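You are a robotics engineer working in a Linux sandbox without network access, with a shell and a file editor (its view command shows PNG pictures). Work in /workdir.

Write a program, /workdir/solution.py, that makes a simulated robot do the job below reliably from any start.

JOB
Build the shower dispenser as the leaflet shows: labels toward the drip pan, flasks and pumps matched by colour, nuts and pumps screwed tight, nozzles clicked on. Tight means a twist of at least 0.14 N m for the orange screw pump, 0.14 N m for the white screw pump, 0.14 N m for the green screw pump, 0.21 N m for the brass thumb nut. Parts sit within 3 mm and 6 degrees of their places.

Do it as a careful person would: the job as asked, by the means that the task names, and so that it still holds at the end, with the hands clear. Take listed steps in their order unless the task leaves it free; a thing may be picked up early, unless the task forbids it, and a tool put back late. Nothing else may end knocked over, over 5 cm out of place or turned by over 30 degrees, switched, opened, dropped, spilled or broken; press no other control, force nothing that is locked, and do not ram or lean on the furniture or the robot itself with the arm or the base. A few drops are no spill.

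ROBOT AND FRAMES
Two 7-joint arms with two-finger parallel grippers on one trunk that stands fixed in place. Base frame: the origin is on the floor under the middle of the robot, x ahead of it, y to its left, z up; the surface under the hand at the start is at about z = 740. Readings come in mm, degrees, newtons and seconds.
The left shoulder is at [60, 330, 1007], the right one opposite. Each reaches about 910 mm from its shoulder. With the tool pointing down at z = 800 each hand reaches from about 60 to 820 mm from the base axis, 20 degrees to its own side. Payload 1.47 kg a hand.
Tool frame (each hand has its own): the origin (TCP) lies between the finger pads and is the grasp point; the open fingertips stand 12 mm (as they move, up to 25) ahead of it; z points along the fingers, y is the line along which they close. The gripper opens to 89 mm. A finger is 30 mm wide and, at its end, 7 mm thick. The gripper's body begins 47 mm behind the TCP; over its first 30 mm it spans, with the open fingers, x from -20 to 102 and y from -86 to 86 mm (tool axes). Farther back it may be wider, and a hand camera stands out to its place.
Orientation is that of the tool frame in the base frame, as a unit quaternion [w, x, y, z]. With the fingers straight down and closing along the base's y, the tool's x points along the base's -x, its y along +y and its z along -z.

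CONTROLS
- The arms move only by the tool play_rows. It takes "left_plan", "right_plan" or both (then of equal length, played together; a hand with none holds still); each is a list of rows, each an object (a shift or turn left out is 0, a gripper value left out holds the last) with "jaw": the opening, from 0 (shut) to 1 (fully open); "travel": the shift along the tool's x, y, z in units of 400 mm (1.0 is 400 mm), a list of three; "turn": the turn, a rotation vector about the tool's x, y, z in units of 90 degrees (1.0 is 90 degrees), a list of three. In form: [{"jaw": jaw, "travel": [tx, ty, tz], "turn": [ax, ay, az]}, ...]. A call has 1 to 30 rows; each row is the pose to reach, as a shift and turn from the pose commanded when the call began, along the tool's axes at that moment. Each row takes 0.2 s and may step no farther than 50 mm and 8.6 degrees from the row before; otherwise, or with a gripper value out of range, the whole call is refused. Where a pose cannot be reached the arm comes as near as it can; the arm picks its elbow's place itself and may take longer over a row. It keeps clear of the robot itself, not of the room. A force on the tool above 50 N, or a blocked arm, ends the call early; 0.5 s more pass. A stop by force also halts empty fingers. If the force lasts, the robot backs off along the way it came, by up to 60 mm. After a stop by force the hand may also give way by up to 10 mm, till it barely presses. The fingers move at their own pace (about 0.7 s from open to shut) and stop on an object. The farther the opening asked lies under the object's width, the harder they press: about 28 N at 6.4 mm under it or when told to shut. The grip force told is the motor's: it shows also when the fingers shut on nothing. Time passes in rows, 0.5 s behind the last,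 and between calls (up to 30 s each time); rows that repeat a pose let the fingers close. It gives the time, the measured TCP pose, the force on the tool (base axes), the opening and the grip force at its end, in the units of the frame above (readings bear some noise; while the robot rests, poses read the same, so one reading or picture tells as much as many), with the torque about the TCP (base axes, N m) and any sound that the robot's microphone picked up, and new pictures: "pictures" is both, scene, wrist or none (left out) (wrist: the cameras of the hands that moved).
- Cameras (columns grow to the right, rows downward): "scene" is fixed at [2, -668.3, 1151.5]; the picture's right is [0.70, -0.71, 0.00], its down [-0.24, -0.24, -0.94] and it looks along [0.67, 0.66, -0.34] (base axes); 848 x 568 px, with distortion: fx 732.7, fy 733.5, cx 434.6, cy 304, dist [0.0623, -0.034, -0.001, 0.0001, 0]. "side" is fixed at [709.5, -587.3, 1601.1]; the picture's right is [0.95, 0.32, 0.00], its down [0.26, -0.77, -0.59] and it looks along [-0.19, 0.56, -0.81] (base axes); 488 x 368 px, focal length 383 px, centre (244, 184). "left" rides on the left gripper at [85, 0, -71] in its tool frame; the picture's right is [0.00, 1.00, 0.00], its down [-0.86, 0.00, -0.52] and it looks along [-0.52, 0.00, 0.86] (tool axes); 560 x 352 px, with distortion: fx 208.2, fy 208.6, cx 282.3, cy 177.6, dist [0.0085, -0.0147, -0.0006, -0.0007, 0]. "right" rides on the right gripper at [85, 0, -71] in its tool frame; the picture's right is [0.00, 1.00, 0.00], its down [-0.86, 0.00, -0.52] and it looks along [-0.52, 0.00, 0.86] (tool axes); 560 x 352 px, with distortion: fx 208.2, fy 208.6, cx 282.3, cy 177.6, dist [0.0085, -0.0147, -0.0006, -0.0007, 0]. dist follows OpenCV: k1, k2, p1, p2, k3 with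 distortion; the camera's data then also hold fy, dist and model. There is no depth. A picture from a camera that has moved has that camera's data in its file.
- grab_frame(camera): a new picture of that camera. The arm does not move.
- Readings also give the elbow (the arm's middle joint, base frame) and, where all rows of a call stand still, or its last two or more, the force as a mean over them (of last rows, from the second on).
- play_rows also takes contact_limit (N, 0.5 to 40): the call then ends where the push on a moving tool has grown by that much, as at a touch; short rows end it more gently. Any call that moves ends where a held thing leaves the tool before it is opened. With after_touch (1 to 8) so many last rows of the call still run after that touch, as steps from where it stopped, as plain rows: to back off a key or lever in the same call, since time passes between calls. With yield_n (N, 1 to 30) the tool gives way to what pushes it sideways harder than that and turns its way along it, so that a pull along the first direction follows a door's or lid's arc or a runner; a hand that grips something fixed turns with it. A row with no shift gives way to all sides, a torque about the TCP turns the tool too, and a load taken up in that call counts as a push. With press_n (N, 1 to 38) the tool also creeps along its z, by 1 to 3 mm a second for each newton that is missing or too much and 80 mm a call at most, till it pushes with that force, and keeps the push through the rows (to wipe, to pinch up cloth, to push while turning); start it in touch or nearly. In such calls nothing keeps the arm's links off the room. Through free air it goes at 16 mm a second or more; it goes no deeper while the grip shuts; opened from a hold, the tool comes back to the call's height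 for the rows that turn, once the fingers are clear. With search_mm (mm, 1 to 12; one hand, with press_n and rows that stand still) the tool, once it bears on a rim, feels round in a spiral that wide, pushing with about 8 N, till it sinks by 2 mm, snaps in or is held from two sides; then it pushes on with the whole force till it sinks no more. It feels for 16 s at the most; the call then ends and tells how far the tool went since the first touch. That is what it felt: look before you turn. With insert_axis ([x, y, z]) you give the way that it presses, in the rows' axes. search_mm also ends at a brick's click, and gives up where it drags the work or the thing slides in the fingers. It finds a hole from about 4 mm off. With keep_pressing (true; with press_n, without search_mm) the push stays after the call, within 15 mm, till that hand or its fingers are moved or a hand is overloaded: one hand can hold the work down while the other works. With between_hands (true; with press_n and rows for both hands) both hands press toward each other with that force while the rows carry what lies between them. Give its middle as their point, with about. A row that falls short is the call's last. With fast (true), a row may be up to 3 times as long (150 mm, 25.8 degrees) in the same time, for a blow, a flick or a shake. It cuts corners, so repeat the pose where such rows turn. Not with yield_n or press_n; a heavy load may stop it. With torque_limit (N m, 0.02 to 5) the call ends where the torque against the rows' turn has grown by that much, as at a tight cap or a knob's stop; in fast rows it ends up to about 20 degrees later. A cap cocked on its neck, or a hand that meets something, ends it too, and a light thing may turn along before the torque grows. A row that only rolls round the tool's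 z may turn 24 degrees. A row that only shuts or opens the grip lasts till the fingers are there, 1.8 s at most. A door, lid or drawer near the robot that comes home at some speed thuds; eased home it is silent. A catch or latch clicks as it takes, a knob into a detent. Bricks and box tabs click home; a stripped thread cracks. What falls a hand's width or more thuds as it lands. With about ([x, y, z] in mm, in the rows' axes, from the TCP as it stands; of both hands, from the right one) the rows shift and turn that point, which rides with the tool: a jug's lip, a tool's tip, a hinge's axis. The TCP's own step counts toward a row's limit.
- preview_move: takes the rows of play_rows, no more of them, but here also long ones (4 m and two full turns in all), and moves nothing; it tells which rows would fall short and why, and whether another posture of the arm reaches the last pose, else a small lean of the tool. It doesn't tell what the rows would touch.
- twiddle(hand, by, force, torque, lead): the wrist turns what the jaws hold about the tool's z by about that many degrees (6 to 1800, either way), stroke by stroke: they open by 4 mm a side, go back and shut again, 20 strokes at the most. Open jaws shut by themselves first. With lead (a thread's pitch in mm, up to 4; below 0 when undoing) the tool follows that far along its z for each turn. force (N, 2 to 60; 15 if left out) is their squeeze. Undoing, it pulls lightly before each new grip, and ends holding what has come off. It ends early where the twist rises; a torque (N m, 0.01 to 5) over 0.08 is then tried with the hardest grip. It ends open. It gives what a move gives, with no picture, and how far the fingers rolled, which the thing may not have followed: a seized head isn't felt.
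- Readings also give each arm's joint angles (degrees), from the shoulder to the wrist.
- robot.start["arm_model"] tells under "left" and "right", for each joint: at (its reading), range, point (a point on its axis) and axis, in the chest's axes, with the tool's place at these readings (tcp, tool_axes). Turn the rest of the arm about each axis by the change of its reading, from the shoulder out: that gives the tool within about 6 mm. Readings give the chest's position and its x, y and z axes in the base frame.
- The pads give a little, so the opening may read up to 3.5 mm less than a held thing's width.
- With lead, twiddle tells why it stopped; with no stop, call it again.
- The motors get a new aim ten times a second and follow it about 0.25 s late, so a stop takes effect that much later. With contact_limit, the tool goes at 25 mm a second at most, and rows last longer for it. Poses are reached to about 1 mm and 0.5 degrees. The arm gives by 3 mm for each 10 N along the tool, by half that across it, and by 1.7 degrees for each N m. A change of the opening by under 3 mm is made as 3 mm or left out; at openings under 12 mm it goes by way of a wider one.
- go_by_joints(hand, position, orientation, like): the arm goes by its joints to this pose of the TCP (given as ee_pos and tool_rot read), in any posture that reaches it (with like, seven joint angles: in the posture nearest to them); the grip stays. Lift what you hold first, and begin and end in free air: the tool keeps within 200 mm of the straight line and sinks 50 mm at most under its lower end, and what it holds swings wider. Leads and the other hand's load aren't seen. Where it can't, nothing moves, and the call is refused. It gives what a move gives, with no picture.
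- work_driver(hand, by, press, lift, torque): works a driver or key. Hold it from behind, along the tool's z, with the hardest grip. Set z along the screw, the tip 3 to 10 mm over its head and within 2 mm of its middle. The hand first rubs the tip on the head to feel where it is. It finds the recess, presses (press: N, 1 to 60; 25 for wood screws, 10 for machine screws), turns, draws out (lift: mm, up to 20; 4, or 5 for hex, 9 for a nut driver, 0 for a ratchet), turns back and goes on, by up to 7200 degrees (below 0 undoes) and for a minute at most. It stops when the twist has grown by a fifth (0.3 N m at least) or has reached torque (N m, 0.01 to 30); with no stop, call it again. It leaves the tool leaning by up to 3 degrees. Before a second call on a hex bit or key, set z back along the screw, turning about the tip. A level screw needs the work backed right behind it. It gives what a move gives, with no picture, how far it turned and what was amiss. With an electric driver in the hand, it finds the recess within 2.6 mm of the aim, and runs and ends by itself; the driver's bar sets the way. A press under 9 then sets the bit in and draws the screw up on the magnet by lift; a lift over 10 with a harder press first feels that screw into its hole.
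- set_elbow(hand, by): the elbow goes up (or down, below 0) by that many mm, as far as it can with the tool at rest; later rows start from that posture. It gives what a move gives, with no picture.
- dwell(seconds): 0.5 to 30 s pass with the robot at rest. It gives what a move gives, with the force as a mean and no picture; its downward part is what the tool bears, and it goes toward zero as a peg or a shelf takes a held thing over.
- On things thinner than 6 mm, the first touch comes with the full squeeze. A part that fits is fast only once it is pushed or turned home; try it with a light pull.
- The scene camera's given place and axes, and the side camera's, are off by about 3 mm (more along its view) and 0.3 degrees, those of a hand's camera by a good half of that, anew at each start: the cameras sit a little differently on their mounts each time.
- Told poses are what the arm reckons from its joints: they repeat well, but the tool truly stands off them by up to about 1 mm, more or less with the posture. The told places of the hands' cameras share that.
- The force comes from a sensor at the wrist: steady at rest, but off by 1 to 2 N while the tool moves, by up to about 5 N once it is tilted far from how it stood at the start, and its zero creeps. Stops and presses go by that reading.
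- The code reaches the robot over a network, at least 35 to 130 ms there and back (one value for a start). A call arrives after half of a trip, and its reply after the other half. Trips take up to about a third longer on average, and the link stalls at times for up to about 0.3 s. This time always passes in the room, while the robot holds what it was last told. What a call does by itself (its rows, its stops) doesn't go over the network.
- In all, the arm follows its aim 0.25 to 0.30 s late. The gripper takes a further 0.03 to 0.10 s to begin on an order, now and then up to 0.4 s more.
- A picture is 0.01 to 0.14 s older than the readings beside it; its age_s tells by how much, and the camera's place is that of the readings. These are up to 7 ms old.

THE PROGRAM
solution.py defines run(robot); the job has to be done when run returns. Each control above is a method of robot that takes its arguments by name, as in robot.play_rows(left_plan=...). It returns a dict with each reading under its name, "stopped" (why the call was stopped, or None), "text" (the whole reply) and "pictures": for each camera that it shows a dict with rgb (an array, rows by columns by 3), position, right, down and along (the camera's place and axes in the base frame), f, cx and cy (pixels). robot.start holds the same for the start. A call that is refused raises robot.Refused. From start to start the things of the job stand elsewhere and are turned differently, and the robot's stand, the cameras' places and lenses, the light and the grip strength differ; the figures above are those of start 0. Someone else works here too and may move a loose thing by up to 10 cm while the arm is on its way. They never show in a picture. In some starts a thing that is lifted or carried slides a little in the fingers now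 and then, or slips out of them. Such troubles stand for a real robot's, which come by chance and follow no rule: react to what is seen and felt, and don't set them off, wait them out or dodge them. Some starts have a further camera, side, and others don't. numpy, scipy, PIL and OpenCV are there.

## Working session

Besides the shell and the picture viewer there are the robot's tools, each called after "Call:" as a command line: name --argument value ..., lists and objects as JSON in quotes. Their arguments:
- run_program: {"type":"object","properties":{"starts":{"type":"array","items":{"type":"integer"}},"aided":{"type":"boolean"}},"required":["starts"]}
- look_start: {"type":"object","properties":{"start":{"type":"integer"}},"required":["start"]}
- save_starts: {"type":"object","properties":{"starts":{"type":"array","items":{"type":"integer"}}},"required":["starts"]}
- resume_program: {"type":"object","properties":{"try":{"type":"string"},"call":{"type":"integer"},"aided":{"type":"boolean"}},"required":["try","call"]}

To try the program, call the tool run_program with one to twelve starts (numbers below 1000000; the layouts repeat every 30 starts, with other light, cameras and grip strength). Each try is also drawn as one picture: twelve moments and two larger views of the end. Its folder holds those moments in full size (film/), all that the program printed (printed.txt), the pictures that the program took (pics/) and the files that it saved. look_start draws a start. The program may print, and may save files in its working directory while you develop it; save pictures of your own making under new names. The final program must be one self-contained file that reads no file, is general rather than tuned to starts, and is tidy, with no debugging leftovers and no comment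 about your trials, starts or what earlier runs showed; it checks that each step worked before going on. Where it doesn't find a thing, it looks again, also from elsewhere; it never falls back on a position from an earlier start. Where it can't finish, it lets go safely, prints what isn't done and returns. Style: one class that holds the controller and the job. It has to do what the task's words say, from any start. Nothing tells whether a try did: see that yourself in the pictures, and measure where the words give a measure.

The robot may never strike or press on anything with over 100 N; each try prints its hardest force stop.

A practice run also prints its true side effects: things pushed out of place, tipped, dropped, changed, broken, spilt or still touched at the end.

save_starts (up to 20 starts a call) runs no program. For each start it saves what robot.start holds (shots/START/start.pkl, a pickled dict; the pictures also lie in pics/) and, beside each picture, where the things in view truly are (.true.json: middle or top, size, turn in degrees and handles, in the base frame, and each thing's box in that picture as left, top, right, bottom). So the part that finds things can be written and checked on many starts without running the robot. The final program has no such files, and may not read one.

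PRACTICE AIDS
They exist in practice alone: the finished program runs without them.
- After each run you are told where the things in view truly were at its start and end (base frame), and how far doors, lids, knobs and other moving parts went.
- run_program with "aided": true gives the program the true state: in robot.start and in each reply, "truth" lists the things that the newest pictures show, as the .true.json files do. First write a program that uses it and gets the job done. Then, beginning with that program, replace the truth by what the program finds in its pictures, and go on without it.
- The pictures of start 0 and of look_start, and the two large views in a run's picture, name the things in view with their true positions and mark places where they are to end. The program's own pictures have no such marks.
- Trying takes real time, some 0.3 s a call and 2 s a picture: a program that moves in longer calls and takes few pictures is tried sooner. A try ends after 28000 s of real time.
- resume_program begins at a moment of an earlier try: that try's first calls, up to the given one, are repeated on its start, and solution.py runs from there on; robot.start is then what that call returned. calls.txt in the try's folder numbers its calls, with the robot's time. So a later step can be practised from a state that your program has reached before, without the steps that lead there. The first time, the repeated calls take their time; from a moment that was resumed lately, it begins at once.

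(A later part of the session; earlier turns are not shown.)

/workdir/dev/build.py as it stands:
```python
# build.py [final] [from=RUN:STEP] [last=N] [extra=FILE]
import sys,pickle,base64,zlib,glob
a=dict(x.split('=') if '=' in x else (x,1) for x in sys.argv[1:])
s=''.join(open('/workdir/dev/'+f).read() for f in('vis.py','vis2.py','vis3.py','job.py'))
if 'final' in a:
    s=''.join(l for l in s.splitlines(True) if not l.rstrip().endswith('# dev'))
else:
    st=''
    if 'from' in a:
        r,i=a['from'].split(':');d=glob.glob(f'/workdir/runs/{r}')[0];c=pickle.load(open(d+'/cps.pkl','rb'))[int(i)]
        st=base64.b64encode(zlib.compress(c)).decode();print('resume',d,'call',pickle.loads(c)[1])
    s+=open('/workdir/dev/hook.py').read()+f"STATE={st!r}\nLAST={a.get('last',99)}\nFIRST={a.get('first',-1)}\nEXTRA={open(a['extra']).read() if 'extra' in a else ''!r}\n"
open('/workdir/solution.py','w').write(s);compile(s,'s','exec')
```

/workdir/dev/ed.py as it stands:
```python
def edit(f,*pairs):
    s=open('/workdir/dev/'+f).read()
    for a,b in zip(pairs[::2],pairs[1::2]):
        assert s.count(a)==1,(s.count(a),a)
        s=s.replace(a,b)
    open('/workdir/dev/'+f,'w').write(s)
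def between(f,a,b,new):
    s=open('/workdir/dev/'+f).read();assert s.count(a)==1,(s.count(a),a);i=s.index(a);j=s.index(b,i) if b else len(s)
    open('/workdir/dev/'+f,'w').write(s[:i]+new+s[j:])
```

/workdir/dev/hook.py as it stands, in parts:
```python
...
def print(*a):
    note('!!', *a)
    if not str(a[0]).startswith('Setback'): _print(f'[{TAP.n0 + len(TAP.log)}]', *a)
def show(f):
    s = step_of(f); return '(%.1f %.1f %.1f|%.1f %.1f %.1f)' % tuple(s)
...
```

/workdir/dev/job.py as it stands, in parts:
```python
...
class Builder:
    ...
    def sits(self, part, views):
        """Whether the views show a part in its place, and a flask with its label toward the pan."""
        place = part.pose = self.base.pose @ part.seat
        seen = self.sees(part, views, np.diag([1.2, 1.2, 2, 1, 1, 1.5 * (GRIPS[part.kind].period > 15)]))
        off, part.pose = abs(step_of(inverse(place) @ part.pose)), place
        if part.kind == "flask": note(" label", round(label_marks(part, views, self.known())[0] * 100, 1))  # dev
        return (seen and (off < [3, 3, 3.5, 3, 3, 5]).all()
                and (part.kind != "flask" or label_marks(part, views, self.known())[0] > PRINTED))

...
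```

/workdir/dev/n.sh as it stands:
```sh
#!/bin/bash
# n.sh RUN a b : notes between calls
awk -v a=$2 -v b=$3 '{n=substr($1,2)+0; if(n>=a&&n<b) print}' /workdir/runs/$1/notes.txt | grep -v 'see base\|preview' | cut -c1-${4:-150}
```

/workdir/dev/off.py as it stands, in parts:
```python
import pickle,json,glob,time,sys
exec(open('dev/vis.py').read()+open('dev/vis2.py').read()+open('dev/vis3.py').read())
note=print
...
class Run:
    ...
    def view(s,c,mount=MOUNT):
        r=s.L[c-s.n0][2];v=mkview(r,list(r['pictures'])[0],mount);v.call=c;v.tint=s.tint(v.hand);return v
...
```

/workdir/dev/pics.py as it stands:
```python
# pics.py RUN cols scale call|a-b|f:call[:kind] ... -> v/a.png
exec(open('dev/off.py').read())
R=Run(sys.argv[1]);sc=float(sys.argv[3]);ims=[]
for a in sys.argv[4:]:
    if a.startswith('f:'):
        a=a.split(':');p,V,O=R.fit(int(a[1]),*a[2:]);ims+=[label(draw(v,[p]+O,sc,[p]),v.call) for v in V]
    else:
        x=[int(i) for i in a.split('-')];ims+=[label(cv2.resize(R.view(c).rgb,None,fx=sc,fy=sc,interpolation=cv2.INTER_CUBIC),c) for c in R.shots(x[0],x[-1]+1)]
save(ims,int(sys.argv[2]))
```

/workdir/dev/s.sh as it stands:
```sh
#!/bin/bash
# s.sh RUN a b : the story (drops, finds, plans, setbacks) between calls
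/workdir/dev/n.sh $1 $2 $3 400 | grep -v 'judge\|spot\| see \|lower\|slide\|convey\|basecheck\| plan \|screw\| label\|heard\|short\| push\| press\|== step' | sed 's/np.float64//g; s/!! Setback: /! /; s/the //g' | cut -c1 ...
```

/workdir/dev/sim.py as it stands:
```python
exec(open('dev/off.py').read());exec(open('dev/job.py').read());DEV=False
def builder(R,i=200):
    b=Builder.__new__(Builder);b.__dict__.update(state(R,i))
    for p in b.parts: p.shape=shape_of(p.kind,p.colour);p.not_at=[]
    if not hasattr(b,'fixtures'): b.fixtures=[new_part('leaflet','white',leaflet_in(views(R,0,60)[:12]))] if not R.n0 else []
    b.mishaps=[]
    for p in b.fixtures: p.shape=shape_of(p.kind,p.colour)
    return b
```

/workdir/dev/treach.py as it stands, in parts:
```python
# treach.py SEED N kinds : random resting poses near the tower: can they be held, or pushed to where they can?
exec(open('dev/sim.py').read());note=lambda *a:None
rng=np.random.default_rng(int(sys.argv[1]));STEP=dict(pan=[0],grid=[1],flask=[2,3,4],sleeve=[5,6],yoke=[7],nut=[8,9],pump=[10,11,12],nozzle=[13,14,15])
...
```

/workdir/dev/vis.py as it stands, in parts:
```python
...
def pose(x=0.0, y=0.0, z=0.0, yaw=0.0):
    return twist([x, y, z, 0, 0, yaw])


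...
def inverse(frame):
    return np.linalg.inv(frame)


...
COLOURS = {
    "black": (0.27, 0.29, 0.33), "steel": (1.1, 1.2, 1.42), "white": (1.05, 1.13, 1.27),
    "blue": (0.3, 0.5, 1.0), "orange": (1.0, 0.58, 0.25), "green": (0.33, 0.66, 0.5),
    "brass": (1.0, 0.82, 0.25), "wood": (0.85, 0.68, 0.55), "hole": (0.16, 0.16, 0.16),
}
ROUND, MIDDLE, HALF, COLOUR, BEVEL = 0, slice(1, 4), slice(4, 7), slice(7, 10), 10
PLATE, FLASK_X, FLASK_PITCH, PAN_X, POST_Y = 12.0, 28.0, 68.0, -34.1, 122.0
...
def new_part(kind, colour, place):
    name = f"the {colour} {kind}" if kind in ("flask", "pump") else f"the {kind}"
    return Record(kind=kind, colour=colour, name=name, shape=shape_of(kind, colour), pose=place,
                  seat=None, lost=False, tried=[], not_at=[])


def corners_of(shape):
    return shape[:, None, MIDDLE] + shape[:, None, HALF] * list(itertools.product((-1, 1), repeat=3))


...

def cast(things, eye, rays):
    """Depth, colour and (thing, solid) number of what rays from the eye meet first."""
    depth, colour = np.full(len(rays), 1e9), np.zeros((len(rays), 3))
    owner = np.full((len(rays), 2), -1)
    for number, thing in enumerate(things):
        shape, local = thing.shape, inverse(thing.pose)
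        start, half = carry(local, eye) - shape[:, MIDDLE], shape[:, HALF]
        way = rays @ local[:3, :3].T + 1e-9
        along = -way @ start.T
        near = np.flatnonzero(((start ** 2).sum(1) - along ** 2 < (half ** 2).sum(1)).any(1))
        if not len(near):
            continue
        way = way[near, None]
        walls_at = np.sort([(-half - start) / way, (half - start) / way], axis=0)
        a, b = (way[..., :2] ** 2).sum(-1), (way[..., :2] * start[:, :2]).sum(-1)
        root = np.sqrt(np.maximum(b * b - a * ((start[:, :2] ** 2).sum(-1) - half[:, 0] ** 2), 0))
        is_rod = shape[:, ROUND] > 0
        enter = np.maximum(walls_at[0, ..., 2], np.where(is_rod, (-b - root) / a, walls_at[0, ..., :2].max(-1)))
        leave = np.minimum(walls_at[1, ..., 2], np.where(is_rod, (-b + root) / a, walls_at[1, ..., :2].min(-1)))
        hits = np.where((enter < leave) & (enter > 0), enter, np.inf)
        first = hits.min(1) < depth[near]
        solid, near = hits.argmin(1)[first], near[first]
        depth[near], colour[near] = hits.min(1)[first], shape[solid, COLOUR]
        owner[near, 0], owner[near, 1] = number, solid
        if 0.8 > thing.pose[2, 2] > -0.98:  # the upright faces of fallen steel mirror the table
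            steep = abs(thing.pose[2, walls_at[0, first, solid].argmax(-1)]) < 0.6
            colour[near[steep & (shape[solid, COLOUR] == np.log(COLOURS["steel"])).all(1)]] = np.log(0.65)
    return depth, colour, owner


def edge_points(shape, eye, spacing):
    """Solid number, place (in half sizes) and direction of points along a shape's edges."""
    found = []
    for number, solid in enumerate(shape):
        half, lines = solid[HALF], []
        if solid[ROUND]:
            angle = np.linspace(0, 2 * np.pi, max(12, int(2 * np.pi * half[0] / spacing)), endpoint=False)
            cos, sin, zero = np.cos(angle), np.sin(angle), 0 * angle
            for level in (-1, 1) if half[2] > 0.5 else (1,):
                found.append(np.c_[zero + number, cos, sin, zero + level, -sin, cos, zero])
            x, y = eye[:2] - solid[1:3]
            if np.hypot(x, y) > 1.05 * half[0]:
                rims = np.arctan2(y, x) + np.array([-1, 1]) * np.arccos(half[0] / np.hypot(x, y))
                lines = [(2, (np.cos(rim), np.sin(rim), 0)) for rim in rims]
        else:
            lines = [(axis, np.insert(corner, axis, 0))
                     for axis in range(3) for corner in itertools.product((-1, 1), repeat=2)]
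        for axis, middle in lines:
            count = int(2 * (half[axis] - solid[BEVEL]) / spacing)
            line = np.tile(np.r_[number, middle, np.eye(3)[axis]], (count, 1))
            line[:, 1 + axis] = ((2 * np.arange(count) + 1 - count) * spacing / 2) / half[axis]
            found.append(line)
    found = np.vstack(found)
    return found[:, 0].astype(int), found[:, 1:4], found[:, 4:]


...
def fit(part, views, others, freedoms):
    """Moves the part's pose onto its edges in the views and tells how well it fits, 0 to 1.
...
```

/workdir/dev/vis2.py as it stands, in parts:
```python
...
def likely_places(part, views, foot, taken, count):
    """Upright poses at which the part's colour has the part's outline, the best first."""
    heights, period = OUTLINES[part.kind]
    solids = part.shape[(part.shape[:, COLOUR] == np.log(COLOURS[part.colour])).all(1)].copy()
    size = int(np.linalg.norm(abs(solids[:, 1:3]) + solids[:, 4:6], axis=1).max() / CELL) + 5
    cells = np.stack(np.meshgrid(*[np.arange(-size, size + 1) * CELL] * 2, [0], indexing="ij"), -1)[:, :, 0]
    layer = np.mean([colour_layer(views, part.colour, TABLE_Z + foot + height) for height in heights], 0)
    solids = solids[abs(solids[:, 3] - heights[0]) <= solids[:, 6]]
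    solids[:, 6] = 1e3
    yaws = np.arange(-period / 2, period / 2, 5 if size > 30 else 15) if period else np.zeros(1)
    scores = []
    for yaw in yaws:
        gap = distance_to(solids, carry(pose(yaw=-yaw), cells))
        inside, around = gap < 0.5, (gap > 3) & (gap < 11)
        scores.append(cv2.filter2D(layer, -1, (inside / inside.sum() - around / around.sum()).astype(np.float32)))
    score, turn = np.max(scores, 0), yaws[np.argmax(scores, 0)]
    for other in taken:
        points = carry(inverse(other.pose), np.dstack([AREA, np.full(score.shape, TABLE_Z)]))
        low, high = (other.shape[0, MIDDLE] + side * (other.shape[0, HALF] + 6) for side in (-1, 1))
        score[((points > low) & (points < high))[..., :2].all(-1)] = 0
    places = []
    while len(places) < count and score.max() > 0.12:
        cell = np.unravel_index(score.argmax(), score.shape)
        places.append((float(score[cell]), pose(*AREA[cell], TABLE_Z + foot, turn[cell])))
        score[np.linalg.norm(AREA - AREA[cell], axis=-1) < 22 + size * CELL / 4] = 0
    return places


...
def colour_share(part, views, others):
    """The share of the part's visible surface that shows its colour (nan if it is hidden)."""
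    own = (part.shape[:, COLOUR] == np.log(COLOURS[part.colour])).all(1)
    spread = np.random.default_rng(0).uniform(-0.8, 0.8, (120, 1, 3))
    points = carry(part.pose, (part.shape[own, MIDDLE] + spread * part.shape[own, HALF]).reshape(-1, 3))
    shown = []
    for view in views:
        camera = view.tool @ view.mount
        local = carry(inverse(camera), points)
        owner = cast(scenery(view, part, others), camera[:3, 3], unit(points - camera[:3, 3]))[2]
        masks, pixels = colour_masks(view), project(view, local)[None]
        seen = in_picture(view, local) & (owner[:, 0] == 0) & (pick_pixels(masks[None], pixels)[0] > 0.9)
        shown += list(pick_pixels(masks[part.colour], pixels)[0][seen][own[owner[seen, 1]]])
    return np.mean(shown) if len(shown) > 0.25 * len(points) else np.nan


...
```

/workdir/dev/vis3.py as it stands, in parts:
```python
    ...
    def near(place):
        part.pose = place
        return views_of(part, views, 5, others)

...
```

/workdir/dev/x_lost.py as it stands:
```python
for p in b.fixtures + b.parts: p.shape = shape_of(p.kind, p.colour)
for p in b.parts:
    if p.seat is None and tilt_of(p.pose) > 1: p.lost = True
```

Call:
resume_program --try "022_start53" --call 217

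```text
start 53: the program ran to its end; ended at 2926 s after 906 calls; force stops 0; side effects: none; picture: runs/026_start53/film.png
truly, at the start (base frame, mm): dispenser base middle [561.0, -44.0, 809.0], turned -99.0 degrees; square shampoo flask middle [596.0, 411.0, 803.0], turned -97.0 degrees; square conditioner flask middle [536.0, 158.0, 803.0], turned -60.0 degrees; square body wash flask middle [655.0, 300.0, 803.0], turned -59.0 degrees; yoke plate middle [715.0, 0.0, 759.0], turned -90.0 degrees; post sleeve middle [463.0, 218.0, 793.0], turned -64.0 degrees; post sleeve middle [584.0, 264.0, 793.0], turned -91.0 degrees; blue drip pan middle [515.0, 312.0, 750.0], turned -90.0 degrees; drip grid middle [427.0, 47.0, 755.0], turned -100.0 degrees; orange screw pump middle [670.0, -300.0, 803.0], turned -90.0 degrees; black nozzle middle [549.0, -232.0, 749.0], turned -102.0 degrees; white screw pump middle [670.0, -360.0, 803.0], turned -90.0 degrees; black nozzle middle [567.0, -281.0, 749.0], turned -75.0 degrees; green screw pump middle [670.0, -240.0, 803.0], turned -90.0 degrees; black nozzle middle [494.0, -381.0, 749.0], turned -100.0 degrees; brass thumb nut middle [490.0, -263.0, 750.0], turned -96.0 degrees
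truly, at the end (base frame, mm): dispenser base middle [561.0, -44.0, 809.0], turned -99.0 degrees; square shampoo flask middle [602.0, 19.0, 815.0], turned -99.0 degrees; square conditioner flask middle [590.0, -49.0, 815.0], turned -100.0 degrees; square body wash flask middle [579.0, -116.0, 815.0], turned -99.0 degrees; yoke plate middle [591.0, -49.0, 861.0], turned -99.0 degrees; post sleeve middle [570.0, -169.0, 805.0], turned 168.0 degrees; post sleeve middle [610.0, 72.0, 805.0], turned -55.0 degrees; blue drip pan middle [528.0, -39.0, 762.0], turned -99.0 degrees; drip grid middle [529.0, -40.0, 771.0], turned -99.0 degrees; orange screw pump middle [602.0, 19.0, 848.0], turned -54.0 degrees; black nozzle middle [565.0, -113.0, 900.0], turned -99.0 degrees; white screw pump middle [590.0, -49.0, 848.0], turned -55.0 degrees; black nozzle middle [576.0, -46.0, 900.0], turned -100.0 degrees; green screw pump middle [579.0, -116.0, 848.0], turned -84.0 degrees; black nozzle middle [588.0, 21.0, 900.0], turned -101.0 degrees; brass thumb nut middle [570.0, -169.0, 874.0], turned -100.0 degrees
[1123] all done
```

```bash
cd /workdir; mkdir -p bak3 && cp dev/{vis,vis2,vis3,job,hook}.py bak3/; dev/s.sh 026_start53 0 3000 150 | grep -v ' grip ' | head -40; dev/n.sh 026_start53 1100 1200 200 | cut -c1-120; python3 dev/build.py from=022_start48:200 first=1 last=2 extra=dev/x_lost.py
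```

```text
[251] found orange flask (606.8 185.2 762.6|81.9 -9.1 -9.4) 82 [595.87 134.15 769.71] 0.66
[307] found white flask (521.7 154.9 763.4|-51.5 -91.3 90.6) 90 [476.38 128.16 763.37] 0.76
[307] holds 83
[308] lay (500.6 384.7 744.7|12.0 -3.2 -29.9) 12 tilts 10 60
[358] found orange flask (502.1 385.3 740.0|0.0 0.0 -28.6) 0 [502.12 385.31 792.65] 0.68
[358] holds 322
[359] lay (630.0 450.0 740.0|-0.0 0.1 -150.0) 0 tilts 30 60
[411] found white flask (630.2 449.7 740.0|0.0 0.0 120.4) 0 [630.15 449.66 792.65] 0.4
[611] ! yoke does not sit in its place.
[636] found yoke (591.0 -47.6 862.5|-13.9 1.4 170.5) 9 [590.49 -47.53 865.45] 0.58
[636] holds 231
[637] lay (480.0 350.0 740.5|-0.0 0.3 180.0) 0 tilts 9 0
[645] ! yoke did not come between fingers.
[675] found yoke (589.8 -48.7 860.8|0.0 0.0 170.7) 0 [589.77 -48.68 863.81] 0.59
[1010] holds 111
[1012] lay (465.0 200.0 740.0|0.0 -0.0 -90.0) 0 tilts 10 10
[1065] found nozzle (464.2 201.1 740.0|-0.0 -0.0 -91.4) 0 [464.22 201.11 749.  ] 0.71
[1065] ! nozzle had to be moved first.
[1123] !! all done
[1103]  slide [-0.7 -1.1 -1.5] 0.66 0.48
[1103]  lower [-0.2  0.8  8.3  0.3 -0.1  0.1] [0.3, -1.2, 1.2]
[1106]  slide [-0.8 -0.8 -0.5] 0.63 0.44
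[1106]  push 6.0
[1111] heard snap [ 582.9 -115.1  935.6]
[1111]  press 30 3.8 True [-0.4, -1.5, 0.2] True
[1118]  see nozzle 3 (-0.6 1.8 2.2|-0.3 0.6 0.8) q0.68 s1.00
[1122]  see pan 2 (-0.1 -0.1 1.4|0.3 -0.1 -0.1) q0.95 s0.51
[1122]  see grid 2 (-0.0 -0.4 2.8|-0.1 0.2 0.0) q0.99 s1.00
[1122]  see nozzle 2 (0.8 1.7 1.9|-0.2 0.2 -0.6) q0.81 s1.00
[1122]  see nozzle 2 (0.5 1.2 1.4|-0.3 0.8 -0.9) q0.91 s1.00
[1122]  see nozzle 2 (0.5 1.1 1.1|-0.1 0.6 0.7) q0.74 s1.00
[1123] !! all done
resume /workdir/runs/022_start48 call 351
```

```bash
cd /workdir && dev/n.sh 026_start53 560 700 200 | grep -v 'judge\|spot' | cut -c1-130; python3 dev/pics.py 026_start53 3 1 596-611 620-636
```

```text
[563]  see sleeve 3 (0.4 -0.3 1.3|-0.3 -0.2 0.0) q0.93 s0.89
[563] == step 7 yoke steel t=1290.1 cpu=170
[564] plan ('right', 25, 270) 8.0
[566]  see yoke 1 (-0.0 -0.5 0.0|0.0 0.0 0.1) q0.98 s1.00
[568]  see yoke 1 (0.5 -0.3 0.0|0.0 0.0 0.0) q0.88 s1.00
[570]  grip 38.0 (0.1 -0.3 0.4|0.1 0.1 0.1)
[572]  convey [ 56 117 158]
[574]  slide [-0.1  0.2  0. ] 0.73 0.72
[575]  basecheck 0.94
[579]  slide [-0.   0.3 -0.1] 0.65 0.64
[579]  lower [-0.1 -0.2 -2.5  0.1  0.1  0.2] [-0.9, -0.6, 1.1]
[585]  press 10 1.4 False [-1.4, -0.9, 1.6] True
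[590]  press 10 1.1 False [-1.9, -0.9, 1.9] True
[597]  see yoke 3 (0.7 0.8 3.8|-0.0 7.1 0.2) q0.70 s0.96
[611]  see yoke 4 (0.8 1.1 3.4|-0.1 6.0 0.2) q0.64 s0.97
[611] !! Setback: the yoke does not sit in its place.
[636] found the yoke (591.0 -47.6 862.5|-13.9 1.4 170.5) 9 [590.49 -47.53 865.45] 0.58
[636]  see yoke 4 (-0.0 0.0 -0.0|-0.0 0.0 0.0) q0.58 s0.98
[636] holds 231
[637] plan ('left', np.float64(1.0), np.float64(-0.0), np.float64(-4.0), np.float64(39.0), np.float64(-3.0), np.float64(59.0)) 6.8
[637] lay (480.0 350.0 740.5|-0.0 0.3 180.0) 0 tilts 9 0
[639]  see yoke 1 (0.5 0.8 0.1|0.0 -0.0 -0.1) q0.40 s1.00
[641]  see yoke 1 (0.4 1.0 0.1|0.1 -0.0 -0.5) q0.38 s0.99
[643]  grip 30.4 (1.9 3.1 -0.4|-0.6 0.1 0.3)
[645] !! Setback: the yoke did not come between the fingers.
[675] found the yoke (589.8 -48.7 860.8|0.0 0.0 170.7) 0 [589.77 -48.68 863.81] 0.59
[675]  see yoke 4 (0.0 0.0 0.0|0.0 0.0 0.0) q0.59 s0.99
[676] plan ('right', 8, 90) 6.9
[686]  grip 38.0 (-0.3 -0.2 0.0|-0.3 -0.1 -0.0)
[688]  convey [157]
[690]  slide [-0.6  0.8 -0.4] 0.48 0.46
[691]  basecheck 0.98
[695]  slide [-0.4  1.   1. ] 0.61 0.57
[695]  lower [-0.2 -0.2  6.3 -0.1  0.1  0.2] [0.6, 1.7, 0.5]
```

View /workdir/v/a.png

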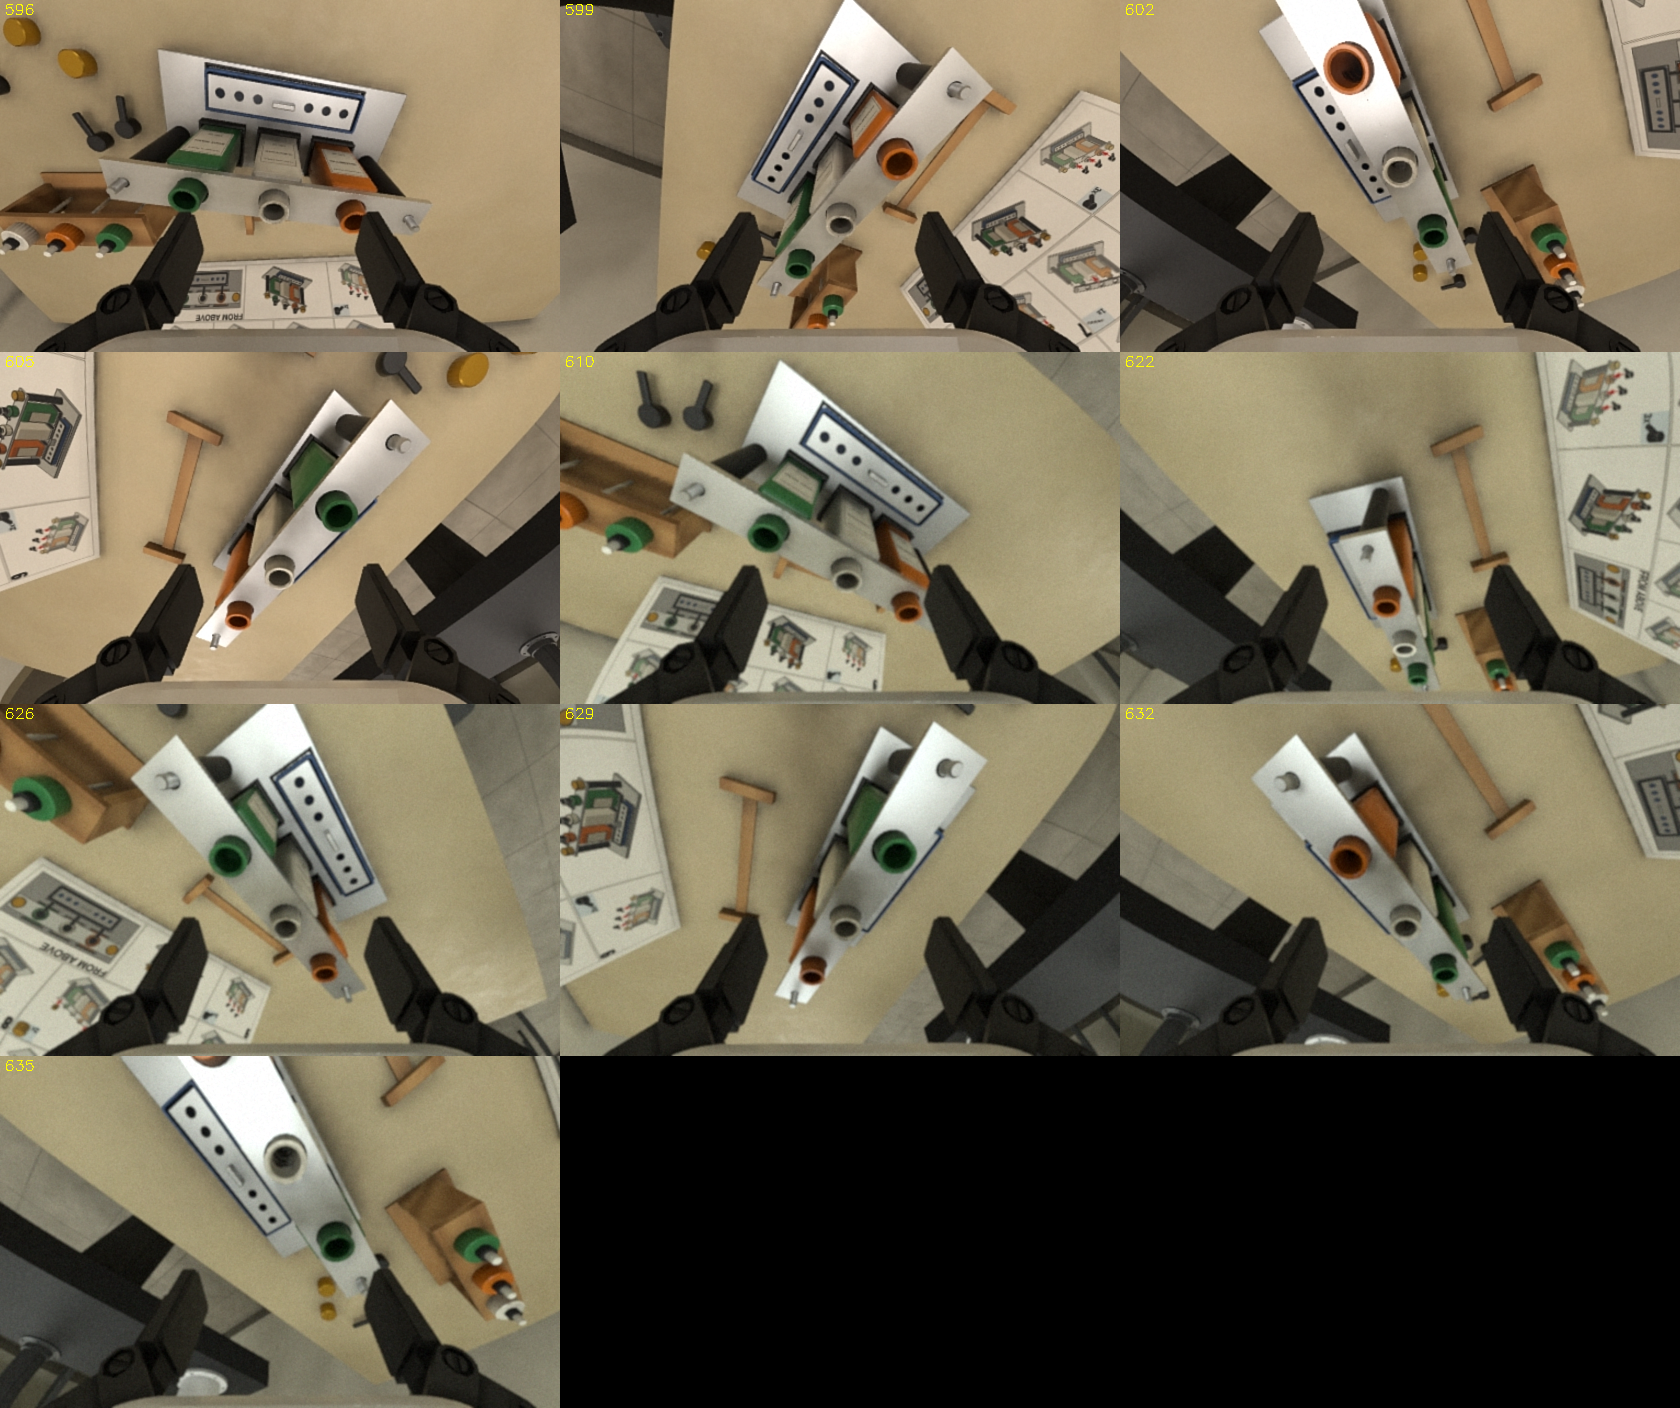

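```bash
cd /workdir && cat > dev/q.py <<'E'
exec(open('dev/sim.py').read());note=lambda *a:None
src=open('dev/vis.py').read();i=src.index('def cast');j=src.index('def edge_points');C0=src[i:j];C1=C0.replace('0.8 > thing.pose[2, 2] > -0.98','thing.pose[2, 2] > -0.98')
import collections
out=collections.defaultdict(list)
for r in sys.argv[1:]:
    R=Run(r)
    for n,f in enumerate(R.F):
        fr=np.array(f[8])
        if fr.shape==(6,6) and fr[0,0]==1.2 and fr[2,2]==2 and f[1] in('yoke','grid'):
            res=[]
            for C in(C0,C1):
                exec(C,globals());p=new_part(f[1],f[2],f[3]);V=[R.view(*v) for v in f[6]];O=[new_part(*o) for o in f[7]]
                q=fit(p,V,O,fr);res.append('%s q%.2f'%(show(inverse(f[3])@p.pose),q))
            print(r[4:],f[0],f[1],'z%.1f'%f[3][2,3],*res,flush=True)
E
(OMP_NUM_THREADS=1 python3 dev/q.py 026_start53 025_start72 021_start44 021_start45 021_start46 > v/r1.txt & OMP_NUM_THREADS=1 python3 dev/q.py 021_start47 019_start36 019_start37 019_start38 019_start39 019_start41 > v/r2.txt; wait); cat v/r1.txt v/r2.txt | sort -k3,3 -s
```

```text
start53 1122 grid z754.2 (-0.0 -0.4 2.8|-0.1 0.2 0.0) q0.99 (-0.0 -0.4 2.8|-0.1 0.3 0.0) q0.99
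start72 986 grid z753.9 (-0.4 0.9 2.8|-0.0 -0.1 -0.4) q0.99 (-0.5 0.9 2.8|-0.0 -0.1 -0.4) q0.99
start44 87 grid z755.0 (0.2 0.4 1.2|-0.1 -0.2 -0.2) q0.97 (0.0 0.4 1.3|-0.1 0.6 -0.2) q0.93
start45 84 grid z755.4 (0.9 0.7 1.3|0.1 -0.0 0.1) q0.95 (0.9 0.7 1.2|0.0 0.3 0.1) q0.93
start46 132 grid z755.3 (-0.7 -0.7 1.5|0.1 1.4 -0.2) q0.97 (-0.2 -0.7 1.5|0.1 -0.4 -0.3) q0.94
start47 84 grid z755.5 (0.6 -1.0 1.5|-0.3 -0.0 -0.2) q0.97 (0.5 -1.0 1.3|-0.1 0.1 -0.2) q0.93
start36 86 grid z755.5 (1.0 -0.6 0.9|-0.0 0.4 -0.2) q0.95 (1.0 -0.6 0.9|-0.1 0.3 -0.2) q0.92
start37 85 grid z755.4 (1.1 -0.8 1.3|-0.1 -0.3 0.0) q0.96 (1.1 -0.8 1.3|-0.1 -0.0 0.0) q0.93
start38 88 grid z755.4 (1.4 -0.2 1.3|-0.1 -0.4 -0.1) q0.96 (1.1 -0.2 1.4|-0.1 0.8 -0.1) q0.94
start39 159 grid z755.6 (1.5 0.6 1.1|0.2 0.5 0.3) q0.95 (1.4 0.6 1.1|0.3 0.7 0.3) q0.91
start41 95 grid z755.4 (0.1 -0.9 1.4|-0.2 -0.6 -0.2) q0.97 (-0.2 -0.9 1.3|-0.1 0.4 -0.2) q0.94
start53 597 yoke z856.7 (0.7 0.8 3.8|-0.0 7.1 0.2) q0.70 (1.0 1.0 1.2|-0.1 -1.7 0.2) q0.71
start53 611 yoke z856.7 (0.8 1.1 3.4|-0.1 6.0 0.2) q0.64 (0.0 1.4 2.7|0.1 -0.4 0.1) q0.64
start53 713 yoke z856.8 (-1.4 -1.0 1.6|0.2 -1.1 -0.0) q0.54 (-1.5 -1.1 0.7|0.3 1.6 -0.0) q0.72
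start72 593 yoke z857.0 (-0.9 0.5 1.4|0.0 0.2 0.0) q0.61 (-1.0 0.6 1.3|0.1 0.7 0.0) q0.70
start44 249 yoke z856.8 (0.3 -0.8 1.6|-0.0 -0.0 0.1) q0.58 (0.2 -0.8 1.5|-0.1 -0.8 0.1) q0.73
start45 270 yoke z857.3 (0.6 -0.9 1.2|0.0 -0.2 -0.0) q0.63 (0.5 -0.9 1.2|0.0 -0.6 -0.0) q0.76
start46 316 yoke z856.9 (1.6 -0.1 0.2|0.6 -0.8 0.3) q0.48 (1.4 -0.2 0.1|0.4 -1.5 0.3) q0.55
start47 288 yoke z856.9 (0.0 0.6 1.8|-0.1 -0.4 -0.1) q0.56 (-0.1 0.6 1.8|-0.1 -0.6 -0.1) q0.67
start36 271 yoke z856.7 (0.8 -0.6 1.9|-0.0 -0.1 0.1) q0.57 (0.8 -0.6 1.9|-0.1 -0.3 0.1) q0.67
start37 295 yoke z856.6 (1.2 0.7 1.8|-0.3 -0.5 0.1) q0.60 (1.1 0.7 1.8|-0.2 -1.1 0.0) q0.70
start38 302 yoke z857.0 (0.8 -0.6 1.7|-0.1 -0.4 -0.0) q0.59 (0.8 -0.6 1.5|-0.2 -1.2 0.0) q0.72
start39 390 yoke z857.1 (0.6 -1.5 1.7|0.1 -0.2 -0.1) q0.56 (0.6 -1.5 1.6|0.1 -0.5 -0.1) q0.68
start41 288 yoke z857.7 (1.2 -0.6 1.1|-0.0 0.1 0.1) q0.71 (1.1 -0.7 1.1|-0.1 -0.4 0.1) q0.77
```

```bash
cd /workdir && cat > dev/q.py <<'E'
exec(open('dev/sim.py').read());note=lambda *a:None
src=open('dev/vis.py').read();i=src.index('def cast');j=src.index('def edge_points');C0=src[i:j];C1=C0.replace('0.8 > thing.pose[2, 2] > -0.98','thing.pose[2, 2] > -0.98')
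for r in sys.argv[1:]:
    R=Run(r);res=[[],[]];P=[None,None]
    for n,f in enumerate(R.F):
        fr=np.array(f[8])
        if f[1]=='base' and fr.shape==(6,6) and fr[2,2]==.7:
            V=[R.view(*v) for v in f[6]];O=[new_part(*o) for o in f[7]]
            for k,C in enumerate((C0,C1)):
                exec(C,globals());p=new_part(f[1],f[2],f[3] if P[k] is None else P[k])
                q=fit(p,V,O,fr);P[k]=p.pose
                res[k].append('%s%.1f,%.1f,%.1f/%d'%(V[0].hand[0],*(p.pose[:3,3]-R.F[n][4][:3,3])[:2],p.pose[2,3]-740,q*100))
    for k in(0,1): print(r[9:],' '.join(res[k][::2]).replace('0.','.'),flush=True)
E
(OMP_NUM_THREADS=1 python3 dev/q.py 021_start44 021_start45 021_start46 > v/r1.txt & OMP_NUM_THREADS=1 python3 dev/q.py 021_start47 019_start36 019_start37 > v/r2.txt; wait); cat v/r1.txt v/r2.txt
```

```text
44 l.0,.0,-.1/78 l.0,.0,-.6/73 l.0,.0,-1.1/69 l.0,.0,-1.3/62 l.0,.0,-1.2/66 r.0,.0,-1.3/67 r.0,.0,-1.1/70 r.0,.0,-1.1/67 r.0,.0,-1.1/70
44 l-.0,-.0,-.1/84 l-.1,-.1,-.4/80 l-.1,-.1,-.8/79 l-.0,-.0,-1.2/75 l-.0,-.0,-1.3/76 r-.1,.0,-1.2/79 r-.1,.1,-1.1/78 r-.1,.0,-1.1/78 r-.2,.0,-1.1/81
45 r.0,.0,-.1/75 r.0,.0,-.2/69 l.0,.0,.0/70 l.0,.0,-.8/61 l.0,.0,-.9/66 l.0,.0,-.8/70 r.0,.0,-.9/69 r.0,.0,-.9/75 r.0,.0,-1.2/82 r.0,.0,-1.1/71 r.0,.0,-1.2/70
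45 r-.0,.0,-.0/86 r-.1,.0,-.0/82 l-.0,-.0,.1/81 l-.1,-.0,-.7/78 l-.0,.1,-.9/76 l-.1,-.0,-.8/79 r-.1,-.0,-1.0/81 r-.2,.0,-1.0/84 r-.2,.0,-1.2/84 r-.1,.0,-1.1/83 r-.1,.0,-1.2/83
46 r.0,.0,.4/74 r.0,.0,-.3/71 l.0,.0,-1.0/68 l.0,.0,-.9/65 l.0,.0,-1.2/61 l.0,.0,-1.1/68 r.0,.0,-.9/71 l.0,.0,-1.3/81 r.0,.0,-1.2/70 l.0,.0,-1.4/82 r.0,.0,-1.4/69
46 r-.0,.0,.5/84 r-.1,.0,-.1/83 l-.1,-.0,-.8/78 l-.2,-.1,-.7/77 l-.1,-.1,-1.0/69 l-.1,-.0,-1.1/73 r-.0,.0,-.9/84 l-.3,.0,-1.1/80 r-.1,-.0,-1.2/81 l-.3,-.0,-1.2/80 r-.1,-.0,-1.4/83
47 l.0,.0,.0/74 l.0,.0,-.1/70 l.0,.0,-.5/65 l.0,.0,-.9/62 r.0,-.0,-1.1/69 l-.0,-.0,-1.0/72 r-.0,.0,-1.2/69 r.0,.0,-1.5/83 r-.0,.0,-1.7/77 r-.0,-.0,-1.7/84 r-.0,.0,-1.7/79
47 l-.0,-.0,.1/83 l-.0,-.0,.0/80 l-.0,-.1,-.4/76 l-.0,-.1,-.8/72 r-.2,.0,-1.1/76 l-.1,.0,-1.0/83 r-.1,-.0,-1.2/77 r-.5,.0,-1.4/77 r-.3,.0,-1.6/73 r-.4,.0,-1.6/76 r-.3,.0,-1.6/77
36 l-.0,-.0,-.2/72 l.0,.0,-.1/65 l-.0,.0,-.6/64 l-.0,.0,-1.7/61 l.0,.0,-1.4/63 r.0,-.0,-1.1/70 l-.0,-.0,-1.8/83 r-.0,-.0,-1.2/73 l.0,.0,-1.7/83 r-.0,.0,-1.2/72
36 l-.0,-.0,-.1/83 l-.1,-.0,.1/79 l-.2,-.1,-.2/77 l-.2,-.1,-1.3/71 l-.1,.0,-1.3/74 r-.1,.1,-1.0/78 l-1.0,.2,-1.5/82 r-.2,.0,-1.2/77 l-.9,.2,-1.6/81 r-.2,.1,-1.2/78
37 l.0,.0,.0/77 l.0,.0,-.1/73 l.0,.0,-.4/67 l.0,.0,-1.0/62 r.0,.0,-1.1/68 l-.0,.0,-1.3/69 r.0,-.0,-1.4/74 r-.0,.0,-1.3/70 r.0,.0,-1.4/65 r.0,.0,-1.4/68
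37 l-.0,-.0,.1/83 l-.1,-.0,-.0/79 l-.0,-.1,-.2/78 l-.0,-.0,-.9/72 r-.0,-.0,-1.1/78 l-.0,-.0,-1.3/78 r-.1,.0,-1.4/84 r-.1,.0,-1.3/82 r-.1,.0,-1.5/78 r-.1,.0,-1.4/82
```

```bash
cd /workdir && python3 - <<'E'
exec(open('/workdir/dev/ed.py').read())
edit('vis.py','''        if 0.8 > thing.pose[2, 2] > -0.98:  # the upright faces of fallen steel mirror the table
            steep = abs(thing.pose[2, walls_at[0, first, solid].argmax(-1)]) < 0.6
            colour[near[steep & (shape[solid, COLOUR] == np.log(COLOURS["steel"])).all(1)]] = np.log(0.65)
''','''        steep = abs(thing.pose[2, walls_at[0, first, solid].argmax(-1)]) < 0.6
        colour[near[steep & has_colour(shape[solid], "steel")]] = np.log(MIRRORED)
''','''ROUND, MIDDLE,''','''MIRRORED = 0.65  # upright faces of steel show the table, darkened by this much
ROUND, MIDDLE,''','''def corners_of(shape):''','''def has_colour(shape, colour):
    return (shape[:, COLOUR] == np.log(COLOURS[colour])).all(1)


def corners_of(shape):''')
edit('vis2.py','''part.shape[(part.shape[:, COLOUR] == np.log(COLOURS[part.colour])).all(1)].copy()''','''part.shape[has_colour(part.shape, part.colour)]''',
'''    own = (part.shape[:, COLOUR] == np.log(COLOURS[part.colour])).all(1)''','''    own = has_colour(part.shape, part.colour)''')
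edit('job.py','(off < [3, 3, 3.5, 3, 3, 5])','(off < [3, 3, 4.2, 3.5, 3.5, 5])')
E
python3 dev/build.py from=022_start48:200 first=1 last=2 extra=dev/x_lost.py
```

```text
resume /workdir/runs/022_start48 call 351
```

Call:
resume_program --try "022_start48" --call 351

```text
start 48: the program ran to its end; ended at 4094 s after 1183 calls; force stops 0; side effects: none; picture: runs/027_start48/film.png
truly, at the start (base frame, mm): dispenser base middle [565.0, -20.0, 809.0], turned -76.0 degrees; square shampoo flask middle [617.0, 440.0, 803.0], turned -91.0 degrees; square conditioner flask middle [654.0, 222.0, 803.0], turned -70.0 degrees; square body wash flask middle [576.0, 360.0, 803.0], turned -94.0 degrees; yoke plate middle [715.0, 0.0, 759.0], turned -90.0 degrees; post sleeve middle [535.0, 177.0, 793.0], turned -102.0 degrees; post sleeve middle [585.0, 280.0, 793.0], turned -85.0 degrees; blue drip pan middle [495.0, 310.0, 750.0], turned -95.0 degrees; drip grid middle [428.0, 73.0, 755.0], turned -88.0 degrees; orange screw pump middle [670.0, -300.0, 803.0], turned -90.0 degrees; black nozzle middle [532.0, -236.0, 749.0], turned -108.0 degrees; white screw pump middle [670.0, -360.0, 803.0], turned -90.0 degrees; black nozzle middle [553.0, -304.0, 749.0], turned -86.0 degrees; green screw pump middle [670.0, -240.0, 803.0], turned -90.0 degrees; black nozzle middle [517.0, -361.0, 749.0], turned -60.0 degrees; brass thumb nut middle [458.0, -224.0, 750.0], turned -107.0 degrees
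truly, at the end (base frame, mm): dispenser base middle [565.0, -20.0, 809.0], turned -76.0 degrees; square shampoo flask middle [617.0, 440.0, 803.0], turned -91.0 degrees; square conditioner flask middle [654.0, 222.0, 803.0], turned -70.0 degrees; square body wash flask middle [576.0, 360.0, 803.0], turned -94.0 degrees; yoke plate middle [715.0, 0.0, 759.0], turned -90.0 degrees; post sleeve middle [535.0, 177.0, 793.0], turned -102.0 degrees; post sleeve middle [585.0, 280.0, 793.0], turned -85.0 degrees; blue drip pan middle [533.0, -28.0, 762.0], turned -76.0 degrees; drip grid middle [451.0, 451.0, 757.0], turned 90.0 degrees; orange screw pump middle [670.0, -300.0, 803.0], turned -90.0 degrees; black nozzle middle [532.0, -236.0, 749.0], turned -108.0 degrees; white screw pump middle [670.0, -360.0, 803.0], turned -90.0 degrees; black nozzle middle [553.0, -304.0, 749.0], turned -86.0 degrees; green screw pump middle [670.0, -240.0, 803.0], turned -90.0 degrees; black nozzle middle [517.0, -361.0, 749.0], turned -60.0 degrees; brass thumb nut middle [458.0, -224.0, 750.0], turned -107.0 degrees
[1534] FAILED step 1
```

```bash
cd /workdir; dev/s.sh 027_start48 0 3000 150 | head -24
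```

```text
[385] found grid (408.0 -11.5 756.1|-118.2 -7.1 -128.6) 85 [421.55  -9.8  757.27] 0.66
[385] holds 172
[389] lay (463.7 450.0 757.8|0.7 -90.0 -0.7) 90 tilts 5 1
[395]  grip 14.4 (0.3 0.4 -0.4|-0.0 -0.1 -0.1)
[442] found grid (467.7 448.5 755.1|120.8 -0.4 -133.1) 84 [454.02 448.51 756.41] 0.66
[442] ! grid does not stand yet.
[442] holds 157
[443] lay (463.7 450.0 757.0|127.1 -0.4 -127.1) 90 tilts 6 0
[451]  grip 14.4 (-0.5 0.0 0.6|-0.2 -0.2 -0.1)
[494] found grid (466.4 450.3 754.8|121.8 -0.2 -132.3) 85 [452.76 450.29 755.91] 0.72
[494] ! grid does not stand yet.
[494] holds 157
[495] lay (463.7 450.0 756.8|127.2 -0.2 -127.2) 90 tilts 5 0
[503]  grip 14.4 (0.3 0.4 -0.3|0.2 0.0 -0.0)
[546] found grid (466.0 448.2 755.8|121.9 0.0 -132.3) 85 [452.36 448.2  756.96] 0.62
[546] ! grid does not stand yet.
[546] holds 157
[547] lay (463.7 450.0 758.0|126.7 -1.2 -126.7) 90 tilts 5 1
[555]  grip 14.7 (0.1 0.1 0.1|0.0 -0.2 0.1)
[598] found grid (467.0 450.6 754.1|120.2 -0.5 -133.7) 84 [453.34 450.61 755.59] 0.53
[598] ! grid does not stand yet.
[598] holds 157
[599] lay (463.7 450.0 757.4|-127.0 -0.7 127.0) 90 tilts 6 1
[607]  grip 14.4 (-0.2 0.2 -0.2|0.1 0.3 -0.0)
```

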